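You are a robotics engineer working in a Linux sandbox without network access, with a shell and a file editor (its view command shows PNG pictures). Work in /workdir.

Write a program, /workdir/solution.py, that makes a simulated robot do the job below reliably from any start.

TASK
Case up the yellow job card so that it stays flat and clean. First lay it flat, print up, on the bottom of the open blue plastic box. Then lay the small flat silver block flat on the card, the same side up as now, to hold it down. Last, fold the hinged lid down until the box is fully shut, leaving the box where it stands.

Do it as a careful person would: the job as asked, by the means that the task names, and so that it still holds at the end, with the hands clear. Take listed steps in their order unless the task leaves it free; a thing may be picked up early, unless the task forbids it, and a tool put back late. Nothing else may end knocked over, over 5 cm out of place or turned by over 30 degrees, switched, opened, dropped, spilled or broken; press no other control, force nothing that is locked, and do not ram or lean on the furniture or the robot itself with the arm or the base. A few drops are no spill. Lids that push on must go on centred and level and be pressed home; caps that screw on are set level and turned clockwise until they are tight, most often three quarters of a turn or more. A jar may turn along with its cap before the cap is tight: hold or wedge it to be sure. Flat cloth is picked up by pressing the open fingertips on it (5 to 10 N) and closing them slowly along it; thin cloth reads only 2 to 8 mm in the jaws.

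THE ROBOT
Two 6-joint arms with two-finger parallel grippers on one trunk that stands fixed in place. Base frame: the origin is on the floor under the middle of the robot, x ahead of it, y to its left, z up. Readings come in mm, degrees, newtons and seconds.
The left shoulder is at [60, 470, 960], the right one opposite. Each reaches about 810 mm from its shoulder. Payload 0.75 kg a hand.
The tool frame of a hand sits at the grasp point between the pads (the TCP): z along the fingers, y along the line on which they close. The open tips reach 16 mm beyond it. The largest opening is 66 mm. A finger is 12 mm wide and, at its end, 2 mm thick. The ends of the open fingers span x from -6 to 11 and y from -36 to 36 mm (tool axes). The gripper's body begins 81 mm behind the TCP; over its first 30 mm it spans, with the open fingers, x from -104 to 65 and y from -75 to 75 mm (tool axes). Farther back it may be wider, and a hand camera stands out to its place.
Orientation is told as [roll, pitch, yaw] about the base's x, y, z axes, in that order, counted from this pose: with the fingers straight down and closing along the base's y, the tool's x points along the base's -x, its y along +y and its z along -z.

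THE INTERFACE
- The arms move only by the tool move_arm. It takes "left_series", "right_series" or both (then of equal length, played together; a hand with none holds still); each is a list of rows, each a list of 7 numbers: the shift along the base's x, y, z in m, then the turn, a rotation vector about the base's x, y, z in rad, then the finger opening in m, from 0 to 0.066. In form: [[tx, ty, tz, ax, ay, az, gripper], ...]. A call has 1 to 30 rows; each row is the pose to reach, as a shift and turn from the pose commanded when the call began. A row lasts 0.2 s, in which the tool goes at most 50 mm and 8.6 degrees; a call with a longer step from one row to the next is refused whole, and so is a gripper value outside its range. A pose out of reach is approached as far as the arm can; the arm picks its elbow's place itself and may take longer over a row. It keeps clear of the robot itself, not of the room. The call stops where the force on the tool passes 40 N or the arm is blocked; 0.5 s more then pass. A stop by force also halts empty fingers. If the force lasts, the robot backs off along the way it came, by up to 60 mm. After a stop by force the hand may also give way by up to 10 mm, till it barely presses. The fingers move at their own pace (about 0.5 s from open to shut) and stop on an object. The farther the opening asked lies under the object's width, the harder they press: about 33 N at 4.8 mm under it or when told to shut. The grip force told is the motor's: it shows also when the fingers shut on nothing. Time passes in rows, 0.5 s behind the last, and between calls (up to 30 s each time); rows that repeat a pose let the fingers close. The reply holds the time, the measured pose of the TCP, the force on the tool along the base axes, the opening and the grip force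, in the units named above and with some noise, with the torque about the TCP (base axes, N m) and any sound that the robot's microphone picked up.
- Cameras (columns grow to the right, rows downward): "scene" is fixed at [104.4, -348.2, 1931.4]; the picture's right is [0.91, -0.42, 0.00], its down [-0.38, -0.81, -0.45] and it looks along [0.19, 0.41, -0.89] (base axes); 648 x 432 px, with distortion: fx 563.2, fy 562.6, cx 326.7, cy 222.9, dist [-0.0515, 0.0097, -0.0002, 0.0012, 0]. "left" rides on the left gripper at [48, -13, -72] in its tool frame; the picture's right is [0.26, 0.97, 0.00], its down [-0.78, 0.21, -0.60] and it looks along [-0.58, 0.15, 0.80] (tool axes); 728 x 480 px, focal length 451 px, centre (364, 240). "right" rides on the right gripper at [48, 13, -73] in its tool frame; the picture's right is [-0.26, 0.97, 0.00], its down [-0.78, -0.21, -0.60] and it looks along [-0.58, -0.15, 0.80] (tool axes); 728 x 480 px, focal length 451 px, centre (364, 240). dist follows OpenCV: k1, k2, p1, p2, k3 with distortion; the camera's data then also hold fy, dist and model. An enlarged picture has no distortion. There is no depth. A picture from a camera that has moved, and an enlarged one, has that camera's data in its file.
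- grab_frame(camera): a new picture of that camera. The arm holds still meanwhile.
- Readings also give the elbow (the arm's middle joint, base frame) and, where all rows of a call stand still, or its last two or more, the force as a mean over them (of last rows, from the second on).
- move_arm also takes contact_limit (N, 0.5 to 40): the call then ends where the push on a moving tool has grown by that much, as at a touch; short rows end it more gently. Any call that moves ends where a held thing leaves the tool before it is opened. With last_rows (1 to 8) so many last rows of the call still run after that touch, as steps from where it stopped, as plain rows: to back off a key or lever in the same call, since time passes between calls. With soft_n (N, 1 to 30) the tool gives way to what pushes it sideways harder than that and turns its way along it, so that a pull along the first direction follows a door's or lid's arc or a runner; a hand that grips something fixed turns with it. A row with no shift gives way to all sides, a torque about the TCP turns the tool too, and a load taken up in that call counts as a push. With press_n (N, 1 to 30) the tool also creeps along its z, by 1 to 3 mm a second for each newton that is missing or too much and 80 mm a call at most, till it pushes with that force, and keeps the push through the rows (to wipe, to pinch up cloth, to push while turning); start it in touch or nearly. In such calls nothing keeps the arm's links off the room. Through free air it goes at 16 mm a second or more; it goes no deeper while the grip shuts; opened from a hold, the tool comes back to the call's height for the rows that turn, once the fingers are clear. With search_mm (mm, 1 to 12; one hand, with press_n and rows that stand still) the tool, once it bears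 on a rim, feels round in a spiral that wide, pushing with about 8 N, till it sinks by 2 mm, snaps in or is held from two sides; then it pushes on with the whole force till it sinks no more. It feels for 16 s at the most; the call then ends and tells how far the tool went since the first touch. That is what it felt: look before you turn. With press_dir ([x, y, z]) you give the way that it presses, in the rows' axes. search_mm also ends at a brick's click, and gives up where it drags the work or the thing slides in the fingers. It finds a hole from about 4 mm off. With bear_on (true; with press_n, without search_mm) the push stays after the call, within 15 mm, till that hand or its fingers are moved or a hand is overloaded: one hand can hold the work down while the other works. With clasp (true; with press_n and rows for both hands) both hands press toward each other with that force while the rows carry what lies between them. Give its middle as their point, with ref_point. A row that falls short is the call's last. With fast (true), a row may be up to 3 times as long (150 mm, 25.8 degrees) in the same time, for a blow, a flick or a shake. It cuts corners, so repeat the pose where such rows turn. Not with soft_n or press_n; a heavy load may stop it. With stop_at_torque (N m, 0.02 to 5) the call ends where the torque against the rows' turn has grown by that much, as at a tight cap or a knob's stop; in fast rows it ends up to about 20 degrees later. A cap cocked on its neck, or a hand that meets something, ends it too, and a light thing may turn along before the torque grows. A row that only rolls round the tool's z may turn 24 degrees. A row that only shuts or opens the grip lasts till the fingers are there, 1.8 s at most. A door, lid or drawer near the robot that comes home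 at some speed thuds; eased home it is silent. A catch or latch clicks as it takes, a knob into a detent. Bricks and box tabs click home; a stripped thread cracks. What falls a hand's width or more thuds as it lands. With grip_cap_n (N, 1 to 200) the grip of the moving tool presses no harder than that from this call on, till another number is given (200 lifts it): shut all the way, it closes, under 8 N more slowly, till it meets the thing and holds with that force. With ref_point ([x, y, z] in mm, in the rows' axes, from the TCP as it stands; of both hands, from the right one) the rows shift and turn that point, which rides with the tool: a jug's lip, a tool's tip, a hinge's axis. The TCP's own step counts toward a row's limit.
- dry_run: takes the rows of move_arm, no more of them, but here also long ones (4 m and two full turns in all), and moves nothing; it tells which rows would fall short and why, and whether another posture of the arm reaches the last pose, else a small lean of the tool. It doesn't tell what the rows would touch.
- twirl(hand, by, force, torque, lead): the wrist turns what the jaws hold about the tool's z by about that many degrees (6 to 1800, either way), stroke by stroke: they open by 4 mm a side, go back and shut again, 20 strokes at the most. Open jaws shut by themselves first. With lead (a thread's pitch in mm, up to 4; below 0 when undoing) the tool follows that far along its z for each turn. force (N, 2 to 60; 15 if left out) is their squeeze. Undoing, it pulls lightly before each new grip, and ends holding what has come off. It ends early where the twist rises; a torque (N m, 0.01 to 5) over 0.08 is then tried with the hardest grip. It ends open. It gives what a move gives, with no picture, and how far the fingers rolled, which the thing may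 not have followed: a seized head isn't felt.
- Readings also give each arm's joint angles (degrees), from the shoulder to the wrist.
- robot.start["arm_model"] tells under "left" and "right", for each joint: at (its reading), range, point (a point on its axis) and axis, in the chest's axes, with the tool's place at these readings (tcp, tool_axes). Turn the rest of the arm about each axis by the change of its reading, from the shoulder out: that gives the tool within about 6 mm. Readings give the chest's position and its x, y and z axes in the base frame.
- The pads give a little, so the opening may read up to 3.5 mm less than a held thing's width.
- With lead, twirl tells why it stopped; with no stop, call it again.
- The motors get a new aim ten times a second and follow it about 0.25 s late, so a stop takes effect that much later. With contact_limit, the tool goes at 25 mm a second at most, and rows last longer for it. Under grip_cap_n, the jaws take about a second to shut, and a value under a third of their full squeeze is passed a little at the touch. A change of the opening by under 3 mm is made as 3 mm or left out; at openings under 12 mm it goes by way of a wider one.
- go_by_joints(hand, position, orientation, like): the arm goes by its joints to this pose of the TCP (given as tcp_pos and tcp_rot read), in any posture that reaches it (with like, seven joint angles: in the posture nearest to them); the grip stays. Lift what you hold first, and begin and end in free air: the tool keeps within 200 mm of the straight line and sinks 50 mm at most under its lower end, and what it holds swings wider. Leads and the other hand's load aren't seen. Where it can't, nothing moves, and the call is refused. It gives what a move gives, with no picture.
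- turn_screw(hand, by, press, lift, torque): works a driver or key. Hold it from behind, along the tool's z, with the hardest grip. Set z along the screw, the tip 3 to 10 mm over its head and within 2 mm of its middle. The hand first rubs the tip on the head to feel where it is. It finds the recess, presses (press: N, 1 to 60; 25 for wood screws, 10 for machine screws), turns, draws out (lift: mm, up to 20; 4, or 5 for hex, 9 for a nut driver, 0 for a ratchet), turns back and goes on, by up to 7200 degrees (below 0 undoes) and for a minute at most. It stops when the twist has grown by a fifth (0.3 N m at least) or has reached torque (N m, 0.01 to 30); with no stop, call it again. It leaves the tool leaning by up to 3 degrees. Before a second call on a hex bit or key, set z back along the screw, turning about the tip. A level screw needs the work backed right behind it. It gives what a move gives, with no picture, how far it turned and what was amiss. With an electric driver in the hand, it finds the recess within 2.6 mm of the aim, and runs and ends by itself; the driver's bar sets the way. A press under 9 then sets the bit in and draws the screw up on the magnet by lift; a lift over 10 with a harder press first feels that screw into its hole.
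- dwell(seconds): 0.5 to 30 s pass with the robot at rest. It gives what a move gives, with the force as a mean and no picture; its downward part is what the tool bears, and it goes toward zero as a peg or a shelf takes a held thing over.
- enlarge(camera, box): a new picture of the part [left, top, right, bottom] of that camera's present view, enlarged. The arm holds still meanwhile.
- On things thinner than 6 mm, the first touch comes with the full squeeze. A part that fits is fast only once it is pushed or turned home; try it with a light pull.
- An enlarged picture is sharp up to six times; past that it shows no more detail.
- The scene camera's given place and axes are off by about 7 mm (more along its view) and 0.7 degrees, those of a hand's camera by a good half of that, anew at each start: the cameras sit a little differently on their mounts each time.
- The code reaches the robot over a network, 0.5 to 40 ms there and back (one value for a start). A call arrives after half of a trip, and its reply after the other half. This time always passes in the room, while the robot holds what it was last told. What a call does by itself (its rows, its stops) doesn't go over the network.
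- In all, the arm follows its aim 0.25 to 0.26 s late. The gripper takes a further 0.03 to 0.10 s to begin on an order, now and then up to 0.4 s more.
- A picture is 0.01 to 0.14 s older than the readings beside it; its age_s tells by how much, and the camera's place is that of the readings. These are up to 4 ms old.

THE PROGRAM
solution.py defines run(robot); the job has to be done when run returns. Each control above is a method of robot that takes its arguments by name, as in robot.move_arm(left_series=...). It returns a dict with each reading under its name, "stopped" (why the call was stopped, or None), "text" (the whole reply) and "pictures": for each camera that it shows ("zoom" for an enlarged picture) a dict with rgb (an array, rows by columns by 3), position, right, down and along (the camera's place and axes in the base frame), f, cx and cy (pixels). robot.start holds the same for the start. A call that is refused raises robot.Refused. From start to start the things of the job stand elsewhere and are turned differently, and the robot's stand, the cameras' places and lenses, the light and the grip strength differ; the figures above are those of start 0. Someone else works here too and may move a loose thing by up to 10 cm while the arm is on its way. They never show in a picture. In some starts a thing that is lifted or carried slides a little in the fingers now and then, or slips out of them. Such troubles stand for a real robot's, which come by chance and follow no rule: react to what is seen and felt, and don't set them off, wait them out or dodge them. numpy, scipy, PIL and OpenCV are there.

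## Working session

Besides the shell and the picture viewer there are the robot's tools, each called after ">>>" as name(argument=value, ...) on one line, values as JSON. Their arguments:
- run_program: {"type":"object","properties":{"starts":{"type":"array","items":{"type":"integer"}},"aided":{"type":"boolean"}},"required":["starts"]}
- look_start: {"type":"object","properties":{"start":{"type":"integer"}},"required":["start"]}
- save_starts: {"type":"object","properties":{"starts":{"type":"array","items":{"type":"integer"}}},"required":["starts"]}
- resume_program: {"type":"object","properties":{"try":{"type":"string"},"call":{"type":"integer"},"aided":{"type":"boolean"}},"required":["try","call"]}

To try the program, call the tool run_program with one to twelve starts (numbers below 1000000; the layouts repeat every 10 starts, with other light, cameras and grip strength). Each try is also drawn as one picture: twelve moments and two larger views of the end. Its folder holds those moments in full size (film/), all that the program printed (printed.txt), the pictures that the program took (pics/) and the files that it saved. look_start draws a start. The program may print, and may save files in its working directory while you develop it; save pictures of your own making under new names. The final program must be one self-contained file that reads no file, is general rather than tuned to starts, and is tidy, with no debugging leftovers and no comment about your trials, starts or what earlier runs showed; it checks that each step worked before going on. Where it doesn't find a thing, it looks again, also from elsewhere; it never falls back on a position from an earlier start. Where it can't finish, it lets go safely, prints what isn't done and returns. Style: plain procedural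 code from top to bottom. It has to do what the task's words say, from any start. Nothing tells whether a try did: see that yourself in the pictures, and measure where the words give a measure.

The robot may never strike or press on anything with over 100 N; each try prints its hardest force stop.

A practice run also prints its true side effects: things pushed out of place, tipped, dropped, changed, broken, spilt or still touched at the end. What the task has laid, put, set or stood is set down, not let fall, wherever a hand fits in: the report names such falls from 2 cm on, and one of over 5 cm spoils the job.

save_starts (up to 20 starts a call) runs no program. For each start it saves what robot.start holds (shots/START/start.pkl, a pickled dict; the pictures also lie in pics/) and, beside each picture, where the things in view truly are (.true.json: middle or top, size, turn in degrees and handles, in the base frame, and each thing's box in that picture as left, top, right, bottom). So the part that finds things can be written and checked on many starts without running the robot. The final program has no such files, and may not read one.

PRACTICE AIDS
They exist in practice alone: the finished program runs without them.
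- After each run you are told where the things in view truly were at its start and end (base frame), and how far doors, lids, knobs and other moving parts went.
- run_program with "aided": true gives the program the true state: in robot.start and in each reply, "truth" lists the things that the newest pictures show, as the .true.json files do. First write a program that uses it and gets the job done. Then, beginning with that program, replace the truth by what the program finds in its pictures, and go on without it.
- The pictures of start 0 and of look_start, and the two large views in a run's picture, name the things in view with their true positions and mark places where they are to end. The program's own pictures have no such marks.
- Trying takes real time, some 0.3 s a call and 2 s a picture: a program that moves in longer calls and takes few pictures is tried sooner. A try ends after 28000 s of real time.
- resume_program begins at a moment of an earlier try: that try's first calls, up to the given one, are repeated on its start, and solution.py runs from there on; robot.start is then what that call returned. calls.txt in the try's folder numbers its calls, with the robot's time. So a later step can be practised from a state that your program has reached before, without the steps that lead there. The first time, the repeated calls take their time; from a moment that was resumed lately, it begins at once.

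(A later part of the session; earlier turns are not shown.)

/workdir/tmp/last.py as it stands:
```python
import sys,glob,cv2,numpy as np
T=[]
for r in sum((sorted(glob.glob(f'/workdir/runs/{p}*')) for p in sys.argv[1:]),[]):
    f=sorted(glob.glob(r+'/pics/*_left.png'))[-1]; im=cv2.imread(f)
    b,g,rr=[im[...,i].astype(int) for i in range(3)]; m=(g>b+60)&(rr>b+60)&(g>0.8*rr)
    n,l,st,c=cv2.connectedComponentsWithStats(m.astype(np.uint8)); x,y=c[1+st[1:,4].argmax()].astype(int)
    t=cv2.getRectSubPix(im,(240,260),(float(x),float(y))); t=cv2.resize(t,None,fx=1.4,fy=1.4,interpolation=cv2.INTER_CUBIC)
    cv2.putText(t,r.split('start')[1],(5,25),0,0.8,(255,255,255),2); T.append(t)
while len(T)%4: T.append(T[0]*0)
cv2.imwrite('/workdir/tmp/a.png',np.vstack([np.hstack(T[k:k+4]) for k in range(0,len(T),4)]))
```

View /workdir/tmp/a.png

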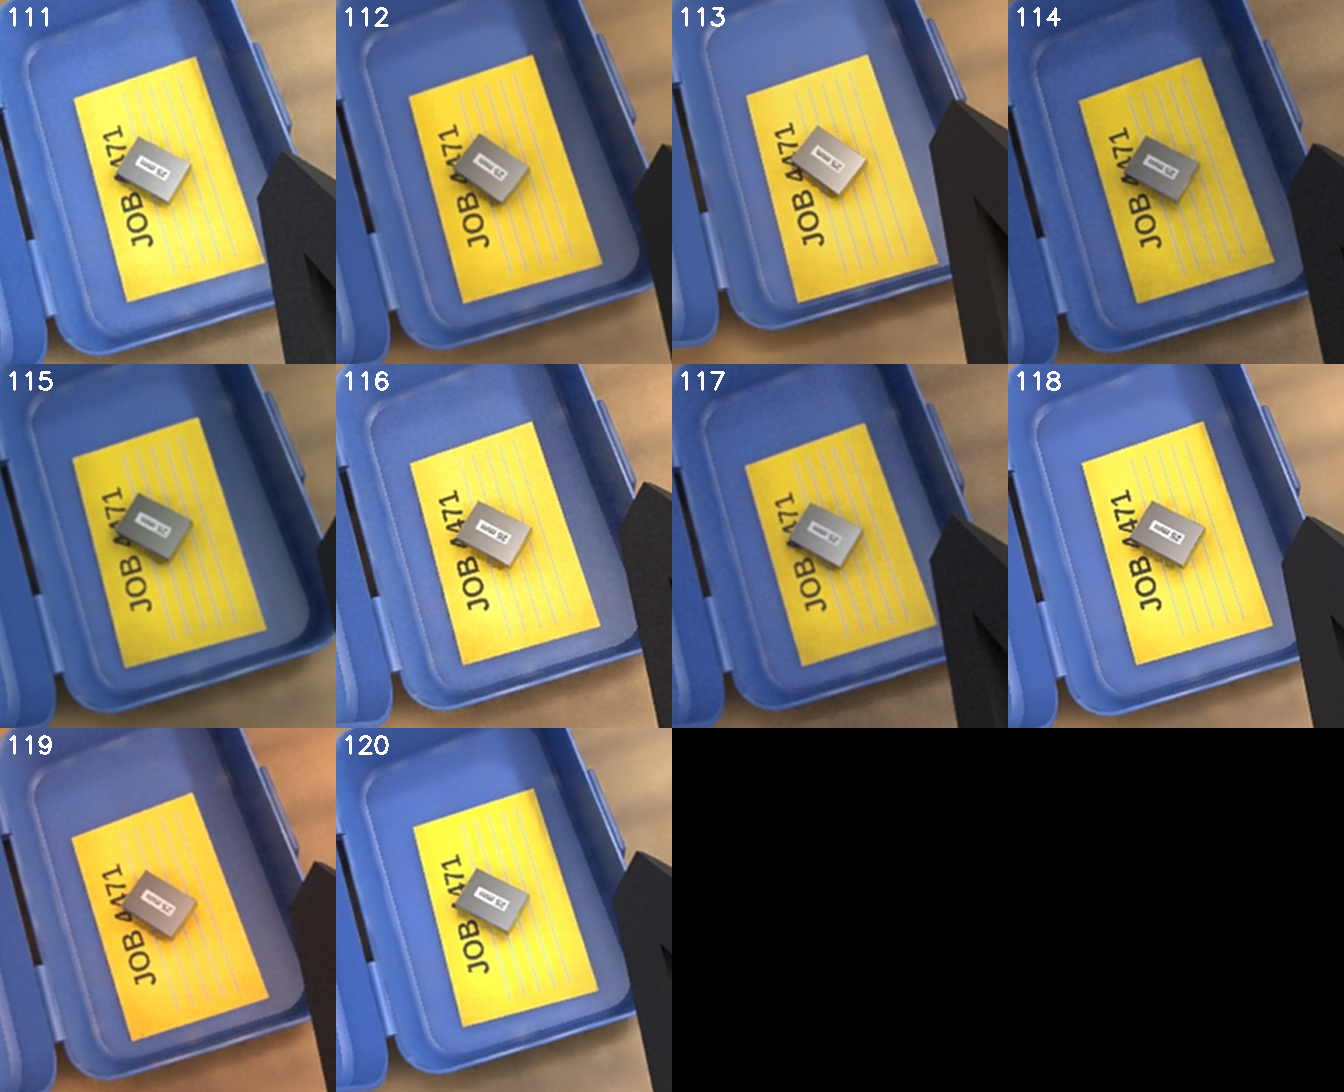

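View /workdir/runs/040_start112/film.png

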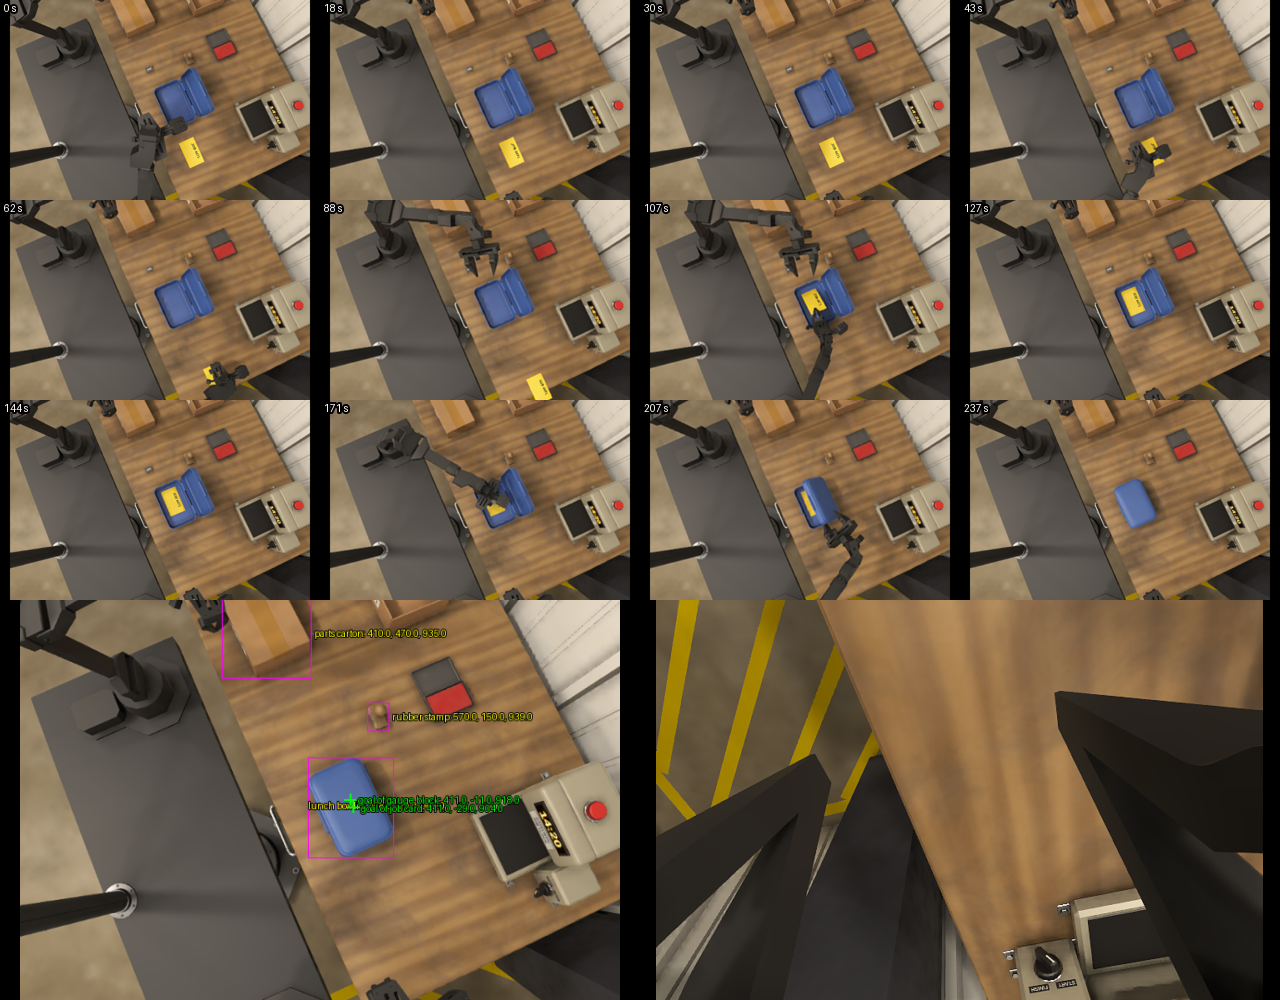

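```bash
cd /workdir && sed -n 340,665p solution.py
```

```text
    The hand truly leans some degrees from its reading, so the view may turn about its pivot.
    "place" and "yaw" hold with that lean undone, "origin" and "axes" in the view as given.
    "match" tells how well the outline is met, how well the mask fills it and how much is in sight.
    """
    def posed(x):
        return [view["pivot"] + (s @ turn(z=x[3]).T + x[:3] - view["pivot"]) @ turn(x[4], x[5]) for s in solids]

    def misfit(x, scale):
        gap = (outside(view, posed(x), some) + 0.5) / scale
        return np.r_[np.sign(gap) * np.sqrt(np.log1p(gap ** 2)), 3 * (x - start)[[2, 4, 5]] / give]

    x = start = np.r_[place, yaw, lean]
    size = np.ptp(pixels(view, np.vstack(posed(x))), axis=0).max()
    points = points[np.abs(outside(view, posed(x), points)) < 0.3 * size]
    if len(points) < 25:
        return {"match": 0.0}
    some = points[::1 + len(points) // 300]
    for scale in (size / 10, size / 40 + 1, 1.2):
        x = least_squares(misfit, x, args=(scale,), max_nfev=30).x
    shape = silhouette(view, posed(x))
    whole = cv2.arcLength(cv2.convexHull(pixels(view, np.vstack(posed(x))).astype(np.float32)), True)
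    visible = len(outline(shape, view["free"])) + 1
    found = min((np.abs(outside(view, posed(x), points) + 0.5) < 1.8).sum() / visible, 1.0)
    filled = (mask & shape & view["free"]).sum() / ((shape & view["free"]).sum() + 1)
    level = turn(x[4], x[5]).T
    return {"place": x[:3], "yaw": x[3], "level": level, "axes": level @ turn(z=x[3]), "shape": shape,
            "origin": view["pivot"] + level @ (x[:3] - view["pivot"]),
            "match": found * filled * (visible / whole) ** 0.4}


def best_of(fits, least, height=0.0, doubt=np.inf):
    good = [thing for thing in fits if thing["match"] > least and abs(thing["place"][2] - height) < doubt]
    return max(good, key=lambda thing: thing["match"], default=None)


def patches(view, mask, height, smallest, largest):
    """Middle, yaw and size of the mask's patches, taken to lie at this height, with an area in the range."""
    found = []
    for contour in cv2.findContours(mask.astype(np.uint8), cv2.RETR_EXTERNAL, cv2.CHAIN_APPROX_SIMPLE)[0]:
        flat = on_plane(view, contour[:, 0].astype(float), height)[:, :2].astype(np.float32)
        middle, size, angle = cv2.minAreaRect(flat)
        if smallest < cv2.contourArea(flat) < largest and min(size) > 0.4 * smallest ** 0.5:
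            found.append((np.r_[middle, height], wrap(angle if size[0] < size[1] else angle + 90), sorted(size)))
    return found


def see_box(view, box=None, angles=(WIDE_OPEN,)):
    """The box, with that one of the lid's angles which covers most of the blue with the least lean."""
    points = outline(view["blue"], view["free"] & grown(shrunk(view["wood"], 1), 6))
    mask = view["blue"] | view["yellow"]
    guesses = [(box["place"], box["yaw"])] if box else []
    for middle, _, _ in patches(view, grown(view["blue"], 3), bench["height"] + 50, 12000, 250000):
        guesses += [(middle - turn(z=yaw) @ [35, 0, 50], yaw) for yaw in (0, -40, 40)]
    fits = []
    for place, yaw in guesses:
        for angle in angles:
            solids = [rounded(TRAY_RINGS), swung(rounded(LID_RINGS), angle)]
            found = fit(view, mask, points, solids, place, yaw, give=(40.0, 3.0, 3.0))
            if found["match"] and len(angles) > 1:
                blue, shape = view["blue"] & view["free"], found["shape"]
                covered = (blue & shape).sum() / ((blue & grown(shape, int(shape.sum() ** 0.5 / 2))).sum() + 1)
                found["match"] *= covered * (1 - tilt(found["level"]) / 50)
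            fits.append({**found, "angle": angle})
        if best_of(fits, 0.6):
            break
    return best_of(fits, 0.25, bench["height"], bench["doubt"])


def see_card(view, card=None):
    """The card is all of a yellow patch or, where it meets duller markings on the floor, its bright part."""
    fits = []
    for mask in (view["yellow"], view["bright"]):
        guesses = [(card["place"], card["yaw"])] if card else []
        guesses += [(middle, yaw) for middle, yaw, _ in patches(view, mask, bench["height"], 3000, 20000)]
        fits += [fit(view, mask, outline(mask, view["free"]), [cuboid(CARD)], *guess) for guess in guesses]
    return best_of(fits, 0.3 if card else 0.5, bench["height"], bench["doubt"])


def see_card_in(view, box, height, pitch):
    """The card's own pose in the box's frame; it is expected about this high and pitched this much."""
    inner = seen_from(view, box)
    points, fits = outline(view["yellow"], view["free"]), []
    for middle, yaw, _ in patches(inner, view["yellow"], height, 3000, 20000):
        if np.abs(middle[:2]).max() < 170:
            fits.append(fit({**inner, "pivot": middle}, view["yellow"], points, [cuboid(CARD)], middle, yaw,
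                            lean=(pitch, 0), give=(40.0, 15.0, 15.0)))
    return best_of(fits, 0.4)


def print_on(view, block):
    """How much the middle of the block's top is darkened by thin strokes."""
    light = view["rgb"][..., 1] + 1
    width = 2 * int(1.5 * view["f"] / np.linalg.norm(view["at"] - block["origin"])) + 1
    ground = cv2.morphologyEx(light, cv2.MORPH_CLOSE, np.ones((width, width)))
    middle = silhouette(view, [cuboid(block["size"] * [0.4, 0.6, 0]) @ block["axes"].T + block["origin"]])
    return (1 - light / ground)[middle].sum() / (middle.sum() + 1)


def see_block(view, near=None, stances=(BLOCK,)):
    """The block's top, which is a grey patch, bluer where it mirrors the box; its sides mirror what it stands on.

    "size" is the one of the stances in which it is found, and "print" tells a marked side from a blank one.
    """
    centre, radius = (shoulder("left"), 700) if near is None else (near, 130)
    fits = []
    for size, bluest, trim in itertools.product(stances, (-0.9, -1.3), (0, 3)):
        free, area = view["free"] & (view["warmth"] > bluest), size[0] * size[1]
        grey = grown(shrunk((view["warmth"] < -0.22) & free, trim), trim)
        for middle, yaw, sides in patches(view, grey, bench["height"] + size[2], area / 2, area * 2):
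            grazing = view["at"][2] - middle[2] < 0.55 * np.linalg.norm(view["at"] - middle)
            misshapen = np.abs(np.log(sides / size[:2])).max() > 0.35
            if grazing or misshapen or np.linalg.norm((middle - centre)[:2]) > radius:
                continue
            patch = silhouette(view, [cuboid([*sides, 0]) @ turn(z=yaw).T + middle])
            tone = np.median(view["warmth"][patch])
            if tone < -0.9:
                continue
            face = (view["warmth"] < tone / 2) & free
            around = grown(patch, 8) & ~grown(patch, 3)
            points = outline(face & grown(patch, 4), view["free"])
            block = fit(view, face, points, [cuboid([*size[:2], 0.01])], middle, yaw)
            block["match"] *= ((view["wood"] | view["yellow"] | view["blue"]) & view["free"])[around].mean()
            block["match"] *= np.exp(-abs(np.log(sides[1] / sides[0] * size[0] / size[1])))
            fits.append({**block, "size": size})
    block = best_of(fits, 0.4, bench["height"] + BLOCK[2], bench["doubt"] + 12 * (len(stances) - 1))
    return block and {**block, "print": print_on(view, block)}


def see_edge(view, card, image):
    """A point on the bench's right edge, abreast of the card, and the edge's yaw.

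    The edge is the nearest straight line past which the image's values drop.  Where it is out
    of sight, the point is as far as the bench is seen and the yaw is None.
    """
    ahead, out, slopes = np.arange(-110, 111, 4.0)[:, None], np.arange(-30, 450, 1.0), np.linspace(-0.25, 0.25, 26)
    clear = view["free"] & ~grown(silhouette(view, [cuboid(CARD) @ card["axes"].T + card["origin"]]), 5)
    shares, steps, reach = [], [], []
    for slope in slopes:
        grid = np.stack(np.broadcast_arrays(ahead, -out - slope * ahead, 0.0), axis=-1)
        flat = pixels(view, card["origin"] + grid @ card["level"].T)
        known = cv2.blur(sample(clear, flat), (13, 1)) > 0.99
        step = cv2.filter2D(sample(image, flat), -1, np.array([[1, 2, 2, 2, 1, 0, -1, -2, -2, -2, -1]]) / 8)
        shares.append(((step > 0.04) & known).sum(0) / (known.sum(0) + 6))
        steps.append((np.clip(step, -0.3, 0.3) * known).sum(0) / (known.sum(0) + 6))
        reach.append(out[known.sum(0) > 15].max(initial=0))
    lines = np.flatnonzero(np.max(shares, 0) > 0.6)
    if not len(lines):
        return card["place"] - [0, min(reach), 0], None
    steps = np.array(steps)[:, lines[0]:lines[0] + 15]
    slope, offset = np.unravel_index(steps.argmax(), steps.shape)
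    return card["place"] - [0, out[lines[0] + offset], 0], -np.degrees(np.arctan(slopes[slope]))


def search(robot, name, see):
    """Find a thing in the scene camera, or else with the hands' cameras from places along the bench."""
    thing = see(look(robot, "scene"))
    for (ahead, inward), hand in itertools.product([(380, 220), (380, 420), (480, 250), (380, 40)], SIDE):
        if thing:
            break
        target = np.r_[shoulder(hand)[:2] + [ahead, -inward * SIDE[hand]], bench["height"]]
        move(robot, hand, viewpoint(hand, target, -35 * SIDE[hand], 55, 420), within=30)
        thing = see(look(robot, hand))
        park(robot, hand)
    check(thing, f"the {name} is not to be seen")
    return thing


def find_box(robot):
    return search(robot, "box", lambda view: see_box(view, angles=LID_ANGLES))


def survey(robot):
    """Look at the box from several sides, and find the joints' offsets with which all views agree."""
    offsets.update(left=np.zeros(7), right=np.zeros(7))
    box, sightings = find_box(robot), []
    target = box["place"] + turn(z=box["yaw"]) @ [32, 0, 35]
    for hand, side in SIDE.items():
        for heading, slope, roll in ((33, 53, 73), (71, 64, 130), (100, 52, 205)):
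            move(robot, hand, viewpoint(hand, target, box["yaw"] - side * heading, slope, 350, -side * roll), within=30)
            seen = see_box(look(robot, hand), box, [box["angle"]])
            if seen:
                sightings.append((hand, now[hand + "_joint angles"], *tcp(hand), seen))
        park(robot, hand)
        check(sum(sighting[0] == hand for sighting in sightings) > 1, f"the {hand} camera does not find the box")
    check(np.linalg.norm(find_box(robot)["place"] - box["place"]) < 20, "the box was moved")

    def misfit(x):
        trial = dict(zip(SIDE, x[:14].reshape(2, 7)))
        gaps = [x / (2 * OFFSET_SPREAD + [10, 10, 10, 1])]
        for hand, joints, p, r, seen in sightings:
            by, twist = error(hand, joints, trial[hand])
            gaps += [(p + by + twist @ (seen["origin"] - p) - box["place"] - x[14:17]) / 4,
                     np.degrees(between(twist @ seen["axes"], turn(z=box["yaw"] + x[17]))) / 0.7]
        return np.concatenate(gaps)

    x = least_squares(misfit, np.zeros(18), loss="soft_l1", f_scale=1.5, max_nfev=40).x
    offsets.update(left=x[:7], right=x[7:14])
    bench.update(height=box["place"][2] + x[16], doubt=40.0)


def observe(robot, box):
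    """The left camera's view and the box in it."""
    view = look(robot, "left")
    box = see_box(view, box)
    check(box, "the left camera lost sight of the box")
    return view, box


def oversee(robot, box):
    """Bring the left camera over the box, at the side that the right hand leaves free."""
    for _ in range(3):
        expected = box["place"]
        axes = turn(z=box["yaw"])
        move(robot, "left", viewpoint("left", expected + axes @ [32, 0, 28], box["yaw"] - 71, 64, 340, -130), within=12)
        view, box = observe(robot, box)
        if np.linalg.norm(box["place"] - expected) < 40:
            break
    return view, box


# The card

def drag(robot, card, goal, goal_yaw):
    """Slide the card toward the goal with two fingertips pressed on it, unless it is moved meanwhile.

    The readings are off by other amounts in this posture, so the goal shifts as the card seems to.
    """
    start, twist = card["place"], wrap(goal_yaw - card["yaw"])
    axes = card["level"] @ turn(z=goal_yaw - twist / 2) @ DOWN
    move(robot, "right", facing("right", start, axes, 215), within=10)
    seen = see_card(look(robot, "right"), card)
    if not seen:
        return card
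    card = seen
    spot = card["place"] + turn(z=goal_yaw - twist) @ [0, 20, CARD[2]] - axes @ TIP
    opening["right"] = 44.0
    move(robot, "right", (spot + [0, 0, 40], axes), (spot + [0, 0, 12], axes), within=5, step=25)
    for touching in (False, True):
        if touching:
            touch_down(robot, "right", 5)
        expected, card = card["place"], see_card(look(robot, "right"), card) or seen
        if card is seen or np.linalg.norm((card["place"] - expected)[:2]) > 15:
            break
    else:
        p, r = tcp("right")
        end = goal + np.clip(card["place"] - start, -25, 25) + turn(z=twist) @ (p - card["place"])
        for _ in range(2):
            follow(robot, "right", [(np.r_[end[:2], tcp("right")[0][2]], turn(z=twist) @ r)], 12, 4, press_n=5)
        card = {**card, "place": goal, "yaw": goal_yaw}
    shift(robot, "right", [0, 0, 60], within=15)
    opening["right"] = OPEN
    return card


def slide_to_edge(robot, card):
    """Slide the card up to the bench's right edge, then on until one end stands out over it."""
    for _ in range(9):
        move(robot, "right", viewpoint("right", card["place"] + [0, -45, 0], -60, 65, 345), within=12)
        view, expected = look(robot, "right"), card["place"]
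        card = see_card(view, card)
        check(card, "the right camera lost sight of the card")
        if np.linalg.norm(card["place"] - expected) > 50:
            continue
        edge, edge_yaw = see_edge(view, card, view["redness"])
        along, inward, _ = turn(z=edge_yaw or 0.0).T
        overhang = CARD[1] / 2 - (card["place"] - edge) @ inward
        easy = np.clip(edge[0], *(shoulder("right")[0] + np.array([320, 400])))
        if edge_yaw is None:
            check(overhang < -40, "the bench's edge is not to be seen")
        elif overhang > 31 and abs(wrap(card["yaw"] - edge_yaw)) < 8 and abs(easy - edge[0]) < 25:
            return {**card, "yaw": wrap(card["yaw"])}
        flush = edge + along * (easy - edge[0]) + inward * CARD[1] / 2
        near = edge_yaw is not None and np.linalg.norm(flush - card["place"]) < 60
        card = drag(robot, card, flush - inward * (42 if near else 5), edge_yaw or 0.0)
    check(False, "the card does not come to the bench's edge")


def take_card(robot, card):
    """Pinch the overhanging end by its faces, with the hand level, and lift it."""
    level = turn(x=90) @ DOWN
    move(robot, "right", (card["place"] + [-40, -70, 130], turn(x=45) @ DOWN), within=30)
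    for _ in range(4):
        expected, frame = card["place"], turn(z=wrap(card["yaw"]))
        move(robot, "right", (expected + frame @ [-55, -118, 55], frame @ level))
        view = look(robot, "right")
        card = see_card(view, card)
        check(card, "the right camera lost sight of the card")
        if np.linalg.norm(card["place"] - expected) < 15:
            break
    edge, edge_yaw = see_edge(view, card, np.log(view["rgb"][..., 0] + 6) / 3)
    overhang = CARD[1] / 2 - (card["place"] - edge)[1]
    check(edge_yaw is None or overhang > 5, "the card no longer stands out over the edge")
    frame = turn(z=wrap(card["yaw"]))
    axes = card["level"] @ frame @ turn(z=-12) @ level
    hold = card["place"] + frame @ [-12, 7 - CARD[1] / 2, 2]
    move(robot, "right", (hold - 42 * axes[:, 2], axes), within=3)
    move(robot, "right", (hold, axes), within=2, step=15)
    width = grip(robot, "right", 0)
    if not 0.6 < width < 4:
        grip(robot, "right", OPEN)
        shift(robot, "right", -50 * axes[:, 2])
        check(False, "the fingers missed the card")
    shift(robot, "right", [0, 0, 25], step=15, within=10)
    return card["level"] @ frame


def fingertip_on(view, card, axes):
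    """Where the upper fingertip lies on the held card: the notch that it makes in the yellow."""
    spots = np.array([[u, v, CARD[2]] for u in range(-34, 19) for v in range(-58, -24)])
    spots = spots @ card["axes"].T + card["origin"]
    on_finger = np.array([(0, -1.5), (-3, -1.5), (3, -1.5), (-4, -5), (4, -5)])
    beside = np.array([(0, 1.5), (-4, 1.5), (4, 1.5), (-7.5, -2), (7.5, -2), (-9, -5), (9, -5)])
    dark, light = (sample(view["gold"], pixels(view, spots[:, None] + steps @ axes.T[[0, 2]])).mean(1)
                   for steps in (on_finger, beside))
    return spots[(light - dark).argmax()]


def see_held_card(robot, box, height, pitch):
    """The box, and in its frame the held card and the right tool's true pose."""
    view, box = observe(robot, box)
    card = see_card_in(view, box, height, pitch)
    check(card and holding("right"), "the card is not seen in the fingers")
    axes = turn(z=-box["yaw"]) @ tcp("right")[1]
    axes = aligned(axes, axes[:, 1], card["axes"][:, 2])
    return box, card, (fingertip_on(seen_from(view, box), card, axes) - axes @ (TIP + [0, 1, 0]), axes)
```

>>> run_program(starts=[48211,73902,15563,90474,26385,61796,37107,82518,54029,19930])

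```text
start 48211: the program ran to its end; ended at 235 s after 194 calls; force stops 0; side effects: none; picture: runs/041_start48211/film.png
truly, at the start (base frame, mm): job card middle [440.0, -220.0, 901.0], turned -90.0 degrees; lunch box top [460.0, 20.0, 904.0], turned -90.0 degrees; gauge block middle [420.0, 230.0, 904.0], turned 0.0 degrees; lunch box lid middle [572.0, 20.0, 1010.0], turned to 105.0 degrees (shut 0.0, open 105.0); lunch box middle [460.0, 20.0, 921.0], turned -90.0 degrees
truly, at the end (base frame, mm): job card middle [458.0, 38.0, 905.0], turned -89.0 degrees; lunch box top [460.0, 20.0, 904.0], turned -89.0 degrees; gauge block middle [460.0, 35.0, 911.0], turned -48.0 degrees; lunch box lid middle [457.0, 20.0, 967.0], turned to -0.0 degrees (shut 0.0, open 105.0); parts carton middle [460.0, 520.0, 935.0], turned -88.0 degrees
truly, parts that move: lunch box lid turns from 0 (shut) to 105 (open) degrees: 105 at the start, -0 to 105 on the way, -0 at the end; stamps drawer slides from 0 (shut) to 368 (open) mm: 0 at the start, 0 to 0 on the way, 0 at the end; job clock punch button slides from 0 (shut) to 5 (open) mm: -0 at the start, -0 to -0 on the way, -0 at the end; job clock mode dial turns from 0 (shut) to 70 (open) degrees: -0 at the start, -0 to -0 on the way, -0 at the end
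Trying to lay the block on the card: stopped in row 1 (left hand): the held thing left the tool; the commanded pose is now the measured one
Done: the card lies under the block in the shut box.

start 73902: the program ran to its end; ended at 208 s after 168 calls; force stops 0; side effects: none; picture: runs/041_start73902/film.png
truly, at the start (base frame, mm): job card middle [390.0, -270.0, 901.0], turned -90.0 degrees; lunch box top [410.0, -30.0, 904.0], turned -90.0 degrees; gauge block middle [370.0, 180.0, 904.0], turned 0.0 degrees; lunch box lid middle [522.0, -30.0, 1010.0], turned to 105.0 degrees (shut 0.0, open 105.0); parts carton middle [410.0, 470.0, 935.0], turned -88.0 degrees; lunch box middle [410.0, -30.0, 921.0], turned -90.0 degrees; parts carton middle [410.0, 730.0, 935.0], turned -90.0 degrees
truly, at the end (base frame, mm): job card middle [409.0, -6.0, 905.0], turned -91.0 degrees; lunch box top [411.0, -30.0, 904.0], turned -89.0 degrees; gauge block middle [412.0, -9.0, 911.0], turned -54.0 degrees; lunch box lid middle [408.0, -30.0, 967.0], turned to -0.0 degrees (shut 0.0, open 105.0); parts carton middle [410.0, 470.0, 935.0], turned -88.0 degrees
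truly, parts that move: lunch box lid turns from 0 (shut) to 105 (open) degrees: 105 at the start, -0 to 105 on the way, -0 at the end; stamps drawer slides from 0 (shut) to 368 (open) mm: 0 at the start, 0 to 0 on the way, 0 at the end; job clock punch button slides from 0 (shut) to 5 (open) mm: -0 at the start, -0 to -0 on the way, -0 at the end; job clock mode dial turns from 0 (shut) to 70 (open) degrees: -0 at the start, -0 to -0 on the way, -0 at the end
Done: the card lies under the block in the shut box.

start 15563: the program ran to its end; ended at 215 s after 181 calls; force stops 0; side effects: none; picture: runs/041_start15563/film.png
truly, at the start (base frame, mm): job card middle [390.0, -270.0, 901.0], turned -90.0 degrees; lunch box top [410.0, -30.0, 904.0], turned -90.0 degrees; gauge block middle [370.0, 180.0, 904.0], turned 0.0 degrees; lunch box lid middle [522.0, -30.0, 1010.0], turned to 105.0 degrees (shut 0.0, open 105.0); parts carton middle [410.0, 470.0, 935.0], turned -88.0 degrees; lunch box middle [410.0, -30.0, 921.0], turned -90.0 degrees; parts carton middle [410.0, 730.0, 935.0], turned -90.0 degrees
truly, at the end (base frame, mm): job card middle [406.0, -14.0, 905.0], turned -92.0 degrees; lunch box top [411.0, -29.0, 904.0], turned -90.0 degrees; gauge block middle [411.0, -15.0, 911.0], turned -55.0 degrees; lunch box lid middle [408.0, -29.0, 967.0], turned to -0.0 degrees (shut 0.0, open 105.0); parts carton middle [410.0, 470.0, 935.0], turned -88.0 degrees; rubber stamp middle [570.0, 150.0, 939.0], turned -90.0 degrees
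truly, parts that move: lunch box lid turns from 0 (shut) to 105 (open) degrees: 105 at the start, 0 to 105 on the way, -0 at the end; stamps drawer slides from 0 (shut) to 368 (open) mm: 0 at the start, 0 to 0 on the way, 0 at the end; job clock punch button slides from 0 (shut) to 5 (open) mm: -0 at the start, -0 to -0 on the way, -0 at the end; job clock mode dial turns from 0 (shut) to 70 (open) degrees: -0 at the start, -0 to -0 on the way, -0 at the end
Done: the card lies under the block in the shut box.

start 90474: the program ran to its end; ended at 204 s after 168 calls; force stops 0; side effects: none; picture: runs/041_start90474/film.png
truly, at the start (base frame, mm): job card middle [440.0, -220.0, 901.0], turned -90.0 degrees; lunch box top [460.0, 20.0, 904.0], turned -90.0 degrees; gauge block middle [420.0, 230.0, 904.0], turned 0.0 degrees; lunch box lid middle [572.0, 20.0, 1010.0], turned to 105.0 degrees (shut 0.0, open 105.0); lunch box middle [460.0, 20.0, 921.0], turned -90.0 degrees; rubber stamp middle [620.0, 200.0, 939.0], turned -90.0 degrees
truly, at the end (base frame, mm): job card middle [458.0, 36.0, 905.0], turned -91.0 degrees; lunch box top [460.0, 20.0, 904.0], turned -89.0 degrees; gauge block middle [460.0, 32.0, 911.0], turned -48.0 degrees; lunch box lid middle [457.0, 20.0, 967.0], turned to -0.0 degrees (shut 0.0, open 105.0); parts carton middle [460.0, 520.0, 935.0], turned -88.0 degrees
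truly, parts that move: lunch box lid turns from 0 (shut) to 105 (open) degrees: 105 at the start, -0 to 105 on the way, -0 at the end; stamps drawer slides from 0 (shut) to 368 (open) mm: 0 at the start, 0 to 0 on the way, 0 at the end; job clock punch button slides from 0 (shut) to 5 (open) mm: -0 at the start, -0 to -0 on the way, -0 at the end; job clock mode dial turns from 0 (shut) to 70 (open) degrees: -0 at the start, -0 to -0 on the way, -0 at the end
Done: the card lies under the block in the shut box.

start 26385: the program ran to its end; ended at 227 s after 188 calls; force stops 0; side effects: none; picture: runs/041_start26385/film.png
truly, at the start (base frame, mm): job card middle [440.0, -220.0, 901.0], turned -90.0 degrees; lunch box top [460.0, 20.0, 904.0], turned -90.0 degrees; gauge block middle [420.0, 230.0, 904.0], turned 0.0 degrees; lunch box lid middle [572.0, 20.0, 1010.0], turned to 105.0 degrees (shut 0.0, open 105.0); parts carton middle [460.0, 520.0, 935.0], turned -88.0 degrees; parts carton middle [460.0, 780.0, 935.0], turned -90.0 degrees
truly, at the end (base frame, mm): job card middle [460.0, 34.0, 905.0], turned -92.0 degrees; lunch box top [460.0, 21.0, 904.0], turned -90.0 degrees; gauge block middle [462.0, 32.0, 911.0], turned -48.0 degrees; lunch box lid middle [458.0, 21.0, 967.0], turned to -0.0 degrees (shut 0.0, open 105.0); parts carton middle [460.0, 520.0, 935.0], turned -88.0 degrees
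truly, parts that move: lunch box lid turns from 0 (shut) to 105 (open) degrees: 105 at the start, -0 to 105 on the way, -0 at the end; stamps drawer slides from 0 (shut) to 368 (open) mm: 0 at the start, 0 to 0 on the way, 0 at the end; job clock punch button slides from 0 (shut) to 5 (open) mm: -0 at the start, -0 to -0 on the way, -0 at the end; job clock mode dial turns from 0 (shut) to 70 (open) degrees: -0 at the start, -0 to -0 on the way, -0 at the end
Trying to lay the block on the card: stopped in row 1 (left hand): the held thing left the tool; the commanded pose is now the measured one
Done: the card lies under the block in the shut box.

start 61796: the program ran to its end; ended at 207 s after 168 calls; force stops 0; side effects: none; picture: runs/041_start61796/film.png
truly, at the start (base frame, mm): job card middle [440.0, -220.0, 901.0], turned -90.0 degrees; lunch box top [460.0, 20.0, 904.0], turned -90.0 degrees; gauge block middle [420.0, 230.0, 904.0], turned 0.0 degrees; lunch box lid middle [572.0, 20.0, 1010.0], turned to 105.0 degrees (shut 0.0, open 105.0); parts carton middle [460.0, 520.0, 935.0], turned -88.0 degrees; parts carton middle [460.0, 780.0, 935.0], turned -90.0 degrees
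truly, at the end (base frame, mm): job card middle [459.0, 35.0, 905.0], turned -89.0 degrees; lunch box top [461.0, 20.0, 904.0], turned -89.0 degrees; gauge block middle [462.0, 32.0, 911.0], turned -46.0 degrees; lunch box lid middle [458.0, 20.0, 967.0], turned to -0.0 degrees (shut 0.0, open 105.0); parts carton middle [460.0, 520.0, 935.0], turned -88.0 degrees
truly, parts that move: lunch box lid turns from 0 (shut) to 105 (open) degrees: 105 at the start, -0 to 105 on the way, -0 at the end; stamps drawer slides from 0 (shut) to 368 (open) mm: 0 at the start, 0 to 0 on the way, 0 at the end; job clock punch button slides from 0 (shut) to 5 (open) mm: -0 at the start, -0 to -0 on the way, -0 at the end; job clock mode dial turns from 0 (shut) to 70 (open) degrees: -0 at the start, -0 to -0 on the way, -0 at the end
Done: the card lies under the block in the shut box.

start 37107: the program ran to its end; ended at 211 s after 175 calls; force stops 0; side effects: none; picture: runs/041_start37107/film.png
truly, at the start (base frame, mm): job card middle [440.0, -220.0, 901.0], turned -90.0 degrees; lunch box top [460.0, 20.0, 904.0], turned -90.0 degrees; gauge block middle [420.0, 230.0, 904.0], turned 0.0 degrees; lunch box lid middle [572.0, 20.0, 1010.0], turned to 105.0 degrees (shut 0.0, open 105.0); parts carton middle [460.0, 520.0, 935.0], turned -88.0 degrees; parts carton middle [460.0, 780.0, 935.0], turned -90.0 degrees
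truly, at the end (base frame, mm): job card middle [457.0, 39.0, 905.0], turned -91.0 degrees; lunch box top [461.0, 21.0, 904.0], turned -90.0 degrees; gauge block middle [460.0, 35.0, 911.0], turned -48.0 degrees; lunch box lid middle [458.0, 21.0, 967.0], turned to -0.0 degrees (shut 0.0, open 105.0); parts carton middle [460.0, 520.0, 935.0], turned -88.0 degrees
truly, parts that move: lunch box lid turns from 0 (shut) to 105 (open) degrees: 105 at the start, -0 to 105 on the way, -0 at the end; stamps drawer slides from 0 (shut) to 368 (open) mm: 0 at the start, 0 to 0 on the way, 0 at the end; job clock punch button slides from 0 (shut) to 5 (open) mm: -0 at the start, -0 to -0 on the way, -0 at the end; job clock mode dial turns from 0 (shut) to 70 (open) degrees: -0 at the start, -0 to -0 on the way, -0 at the end
Done: the card lies under the block in the shut box.

start 82518: the program ran to its end; ended at 236 s after 188 calls; force stops 0; side effects: none; picture: runs/041_start82518/film.png
truly, at the start (base frame, mm): job card middle [440.0, -220.0, 901.0], turned -90.0 degrees; lunch box top [460.0, 20.0, 904.0], turned -90.0 degrees; gauge block middle [420.0, 230.0, 904.0], turned 0.0 degrees; lunch box lid middle [572.0, 20.0, 1010.0], turned to 105.0 degrees (shut 0.0, open 105.0); lunch box middle [460.0, 20.0, 921.0], turned -90.0 degrees
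truly, at the end (base frame, mm): job card middle [458.0, 36.0, 905.0], turned -90.0 degrees; lunch box top [461.0, 21.0, 904.0], turned -89.0 degrees; gauge block middle [463.0, 32.0, 911.0], turned -47.0 degrees; lunch box lid middle [458.0, 21.0, 967.0], turned to -0.0 degrees (shut 0.0, open 105.0); parts carton middle [460.0, 520.0, 935.0], turned -88.0 degrees
truly, parts that move: lunch box lid turns from 0 (shut) to 105 (open) degrees: 105 at the start, -0 to 105 on the way, -0 at the end; stamps drawer slides from 0 (shut) to 368 (open) mm: 0 at the start, 0 to 0 on the way, 0 at the end; job clock punch button slides from 0 (shut) to 5 (open) mm: -0 at the start, -0 to -0 on the way, -0 at the end; job clock mode dial turns from 0 (shut) to 70 (open) degrees: -0 at the start, -0 to -0 on the way, -0 at the end
Trying to lay the block on the card: stopped in row 2 (left hand): the held thing left the tool; the commanded pose is now the measured one
Done: the card lies under the block in the shut box.

start 54029: the program ran to its end; ended at 204 s after 164 calls; force stops 0; side effects: none; picture: runs/041_start54029/film.png
truly, at the start (base frame, mm): job card middle [390.0, -220.0, 901.0], turned -90.0 degrees; lunch box top [410.0, 20.0, 904.0], turned -90.0 degrees; gauge block middle [370.0, 230.0, 904.0], turned 0.0 degrees; lunch box lid middle [522.0, 20.0, 1010.0], turned to 105.0 degrees (shut 0.0, open 105.0); parts carton middle [410.0, 520.0, 935.0], turned -88.0 degrees; parts carton middle [410.0, 780.0, 935.0], turned -90.0 degrees; rubber stamp middle [570.0, 200.0, 939.0], turned -90.0 degrees
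truly, at the end (base frame, mm): job card middle [408.0, 40.0, 905.0], turned -90.0 degrees; lunch box top [412.0, 21.0, 904.0], turned -90.0 degrees; gauge block middle [412.0, 36.0, 911.0], turned -52.0 degrees; lunch box lid middle [409.0, 21.0, 967.0], turned to -0.0 degrees (shut 0.0, open 105.0); parts carton middle [410.0, 520.0, 935.0], turned -88.0 degrees; rubber stamp middle [570.0, 200.0, 939.0], turned -90.0 degrees
truly, parts that move: lunch box lid turns from 0 (shut) to 105 (open) degrees: 105 at the start, -0 to 105 on the way, -0 at the end; stamps drawer slides from 0 (shut) to 368 (open) mm: 0 at the start, 0 to 0 on the way, 0 at the end; job clock punch button slides from 0 (shut) to 5 (open) mm: -0 at the start, -0 to -0 on the way, -0 at the end; job clock mode dial turns from 0 (shut) to 70 (open) degrees: -0 at the start, -0 to -0 on the way, -0 at the end
Done: the card lies under the block in the shut box.

start 19930: the program ran to its end; ended at 224 s after 184 calls; force stops 0; side effects: none; picture: runs/041_start19930/film.png
truly, at the start (base frame, mm): job card middle [390.0, -170.0, 901.0], turned -90.0 degrees; lunch box top [410.0, 70.0, 904.0], turned -90.0 degrees; gauge block middle [370.0, 280.0, 904.0], turned 0.0 degrees; lunch box lid middle [522.0, 70.0, 1010.0], turned to 105.0 degrees (shut 0.0, open 105.0); lunch box middle [410.0, 70.0, 921.0], turned -90.0 degrees; rubber stamp middle [570.0, 250.0, 939.0], turned -90.0 degrees
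truly, at the end (base frame, mm): job card middle [411.0, 86.0, 905.0], turned -89.0 degrees; lunch box top [413.0, 70.0, 904.0], turned -90.0 degrees; gauge block middle [415.0, 82.0, 911.0], turned -47.0 degrees; lunch box lid middle [410.0, 70.0, 967.0], turned to -0.0 degrees (shut 0.0, open 105.0); parts carton middle [410.0, 570.0, 935.0], turned -88.0 degrees; rubber stamp middle [570.0, 250.0, 939.0], turned -90.0 degrees; lunch box middle [413.0, 70.0, 921.0], turned -90.0 degrees
truly, parts that move: lunch box lid turns from 0 (shut) to 105 (open) degrees: 105 at the start, -0 to 105 on the way, -0 at the end; stamps drawer slides from 0 (shut) to 368 (open) mm: 0 at the start, 0 to 0 on the way, 0 at the end; job clock punch button slides from 0 (shut) to 5 (open) mm: -0 at the start, -0 to -0 on the way, -0 at the end; job clock mode dial turns from 0 (shut) to 70 (open) degrees: -0 at the start, -0 to -0 on the way, -0 at the end
Done: the card lies under the block in the shut box.
```

```bash
cd /workdir && python3 tmp/last.py 041; cmp main.py solution.py && cmp solution.py runs/041_start19930/solution.py && echo same; grep -l "thud" runs/04[01]_*/calls.txt; grep -c "" runs/041_start82518/calls.txt; grep -n -i "left the tool\|thud" runs/04[01]_*/calls.txt | cut -c1-260 | head -20; grep -n "open(\|truth\|import \|imwrite" solution.py
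```

```text
same
188
6:import itertools
8:import cv2
9:import numpy as np
10:from scipy.optimize import least_squares
11:from scipy.spatial.transform import Rotation
```

View /workdir/tmp/a.png

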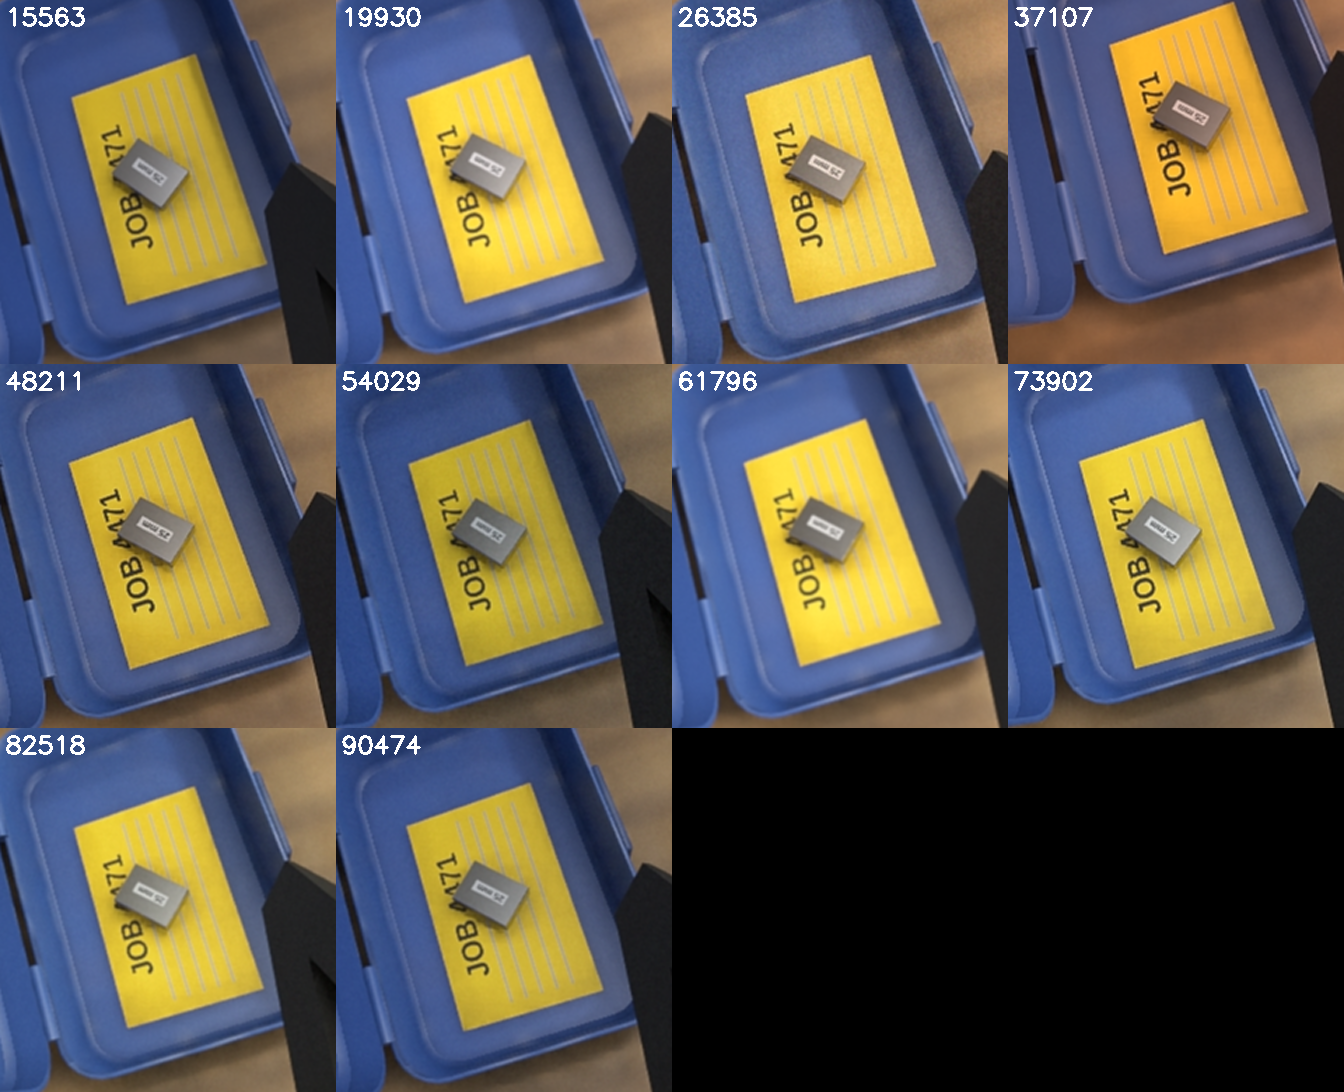

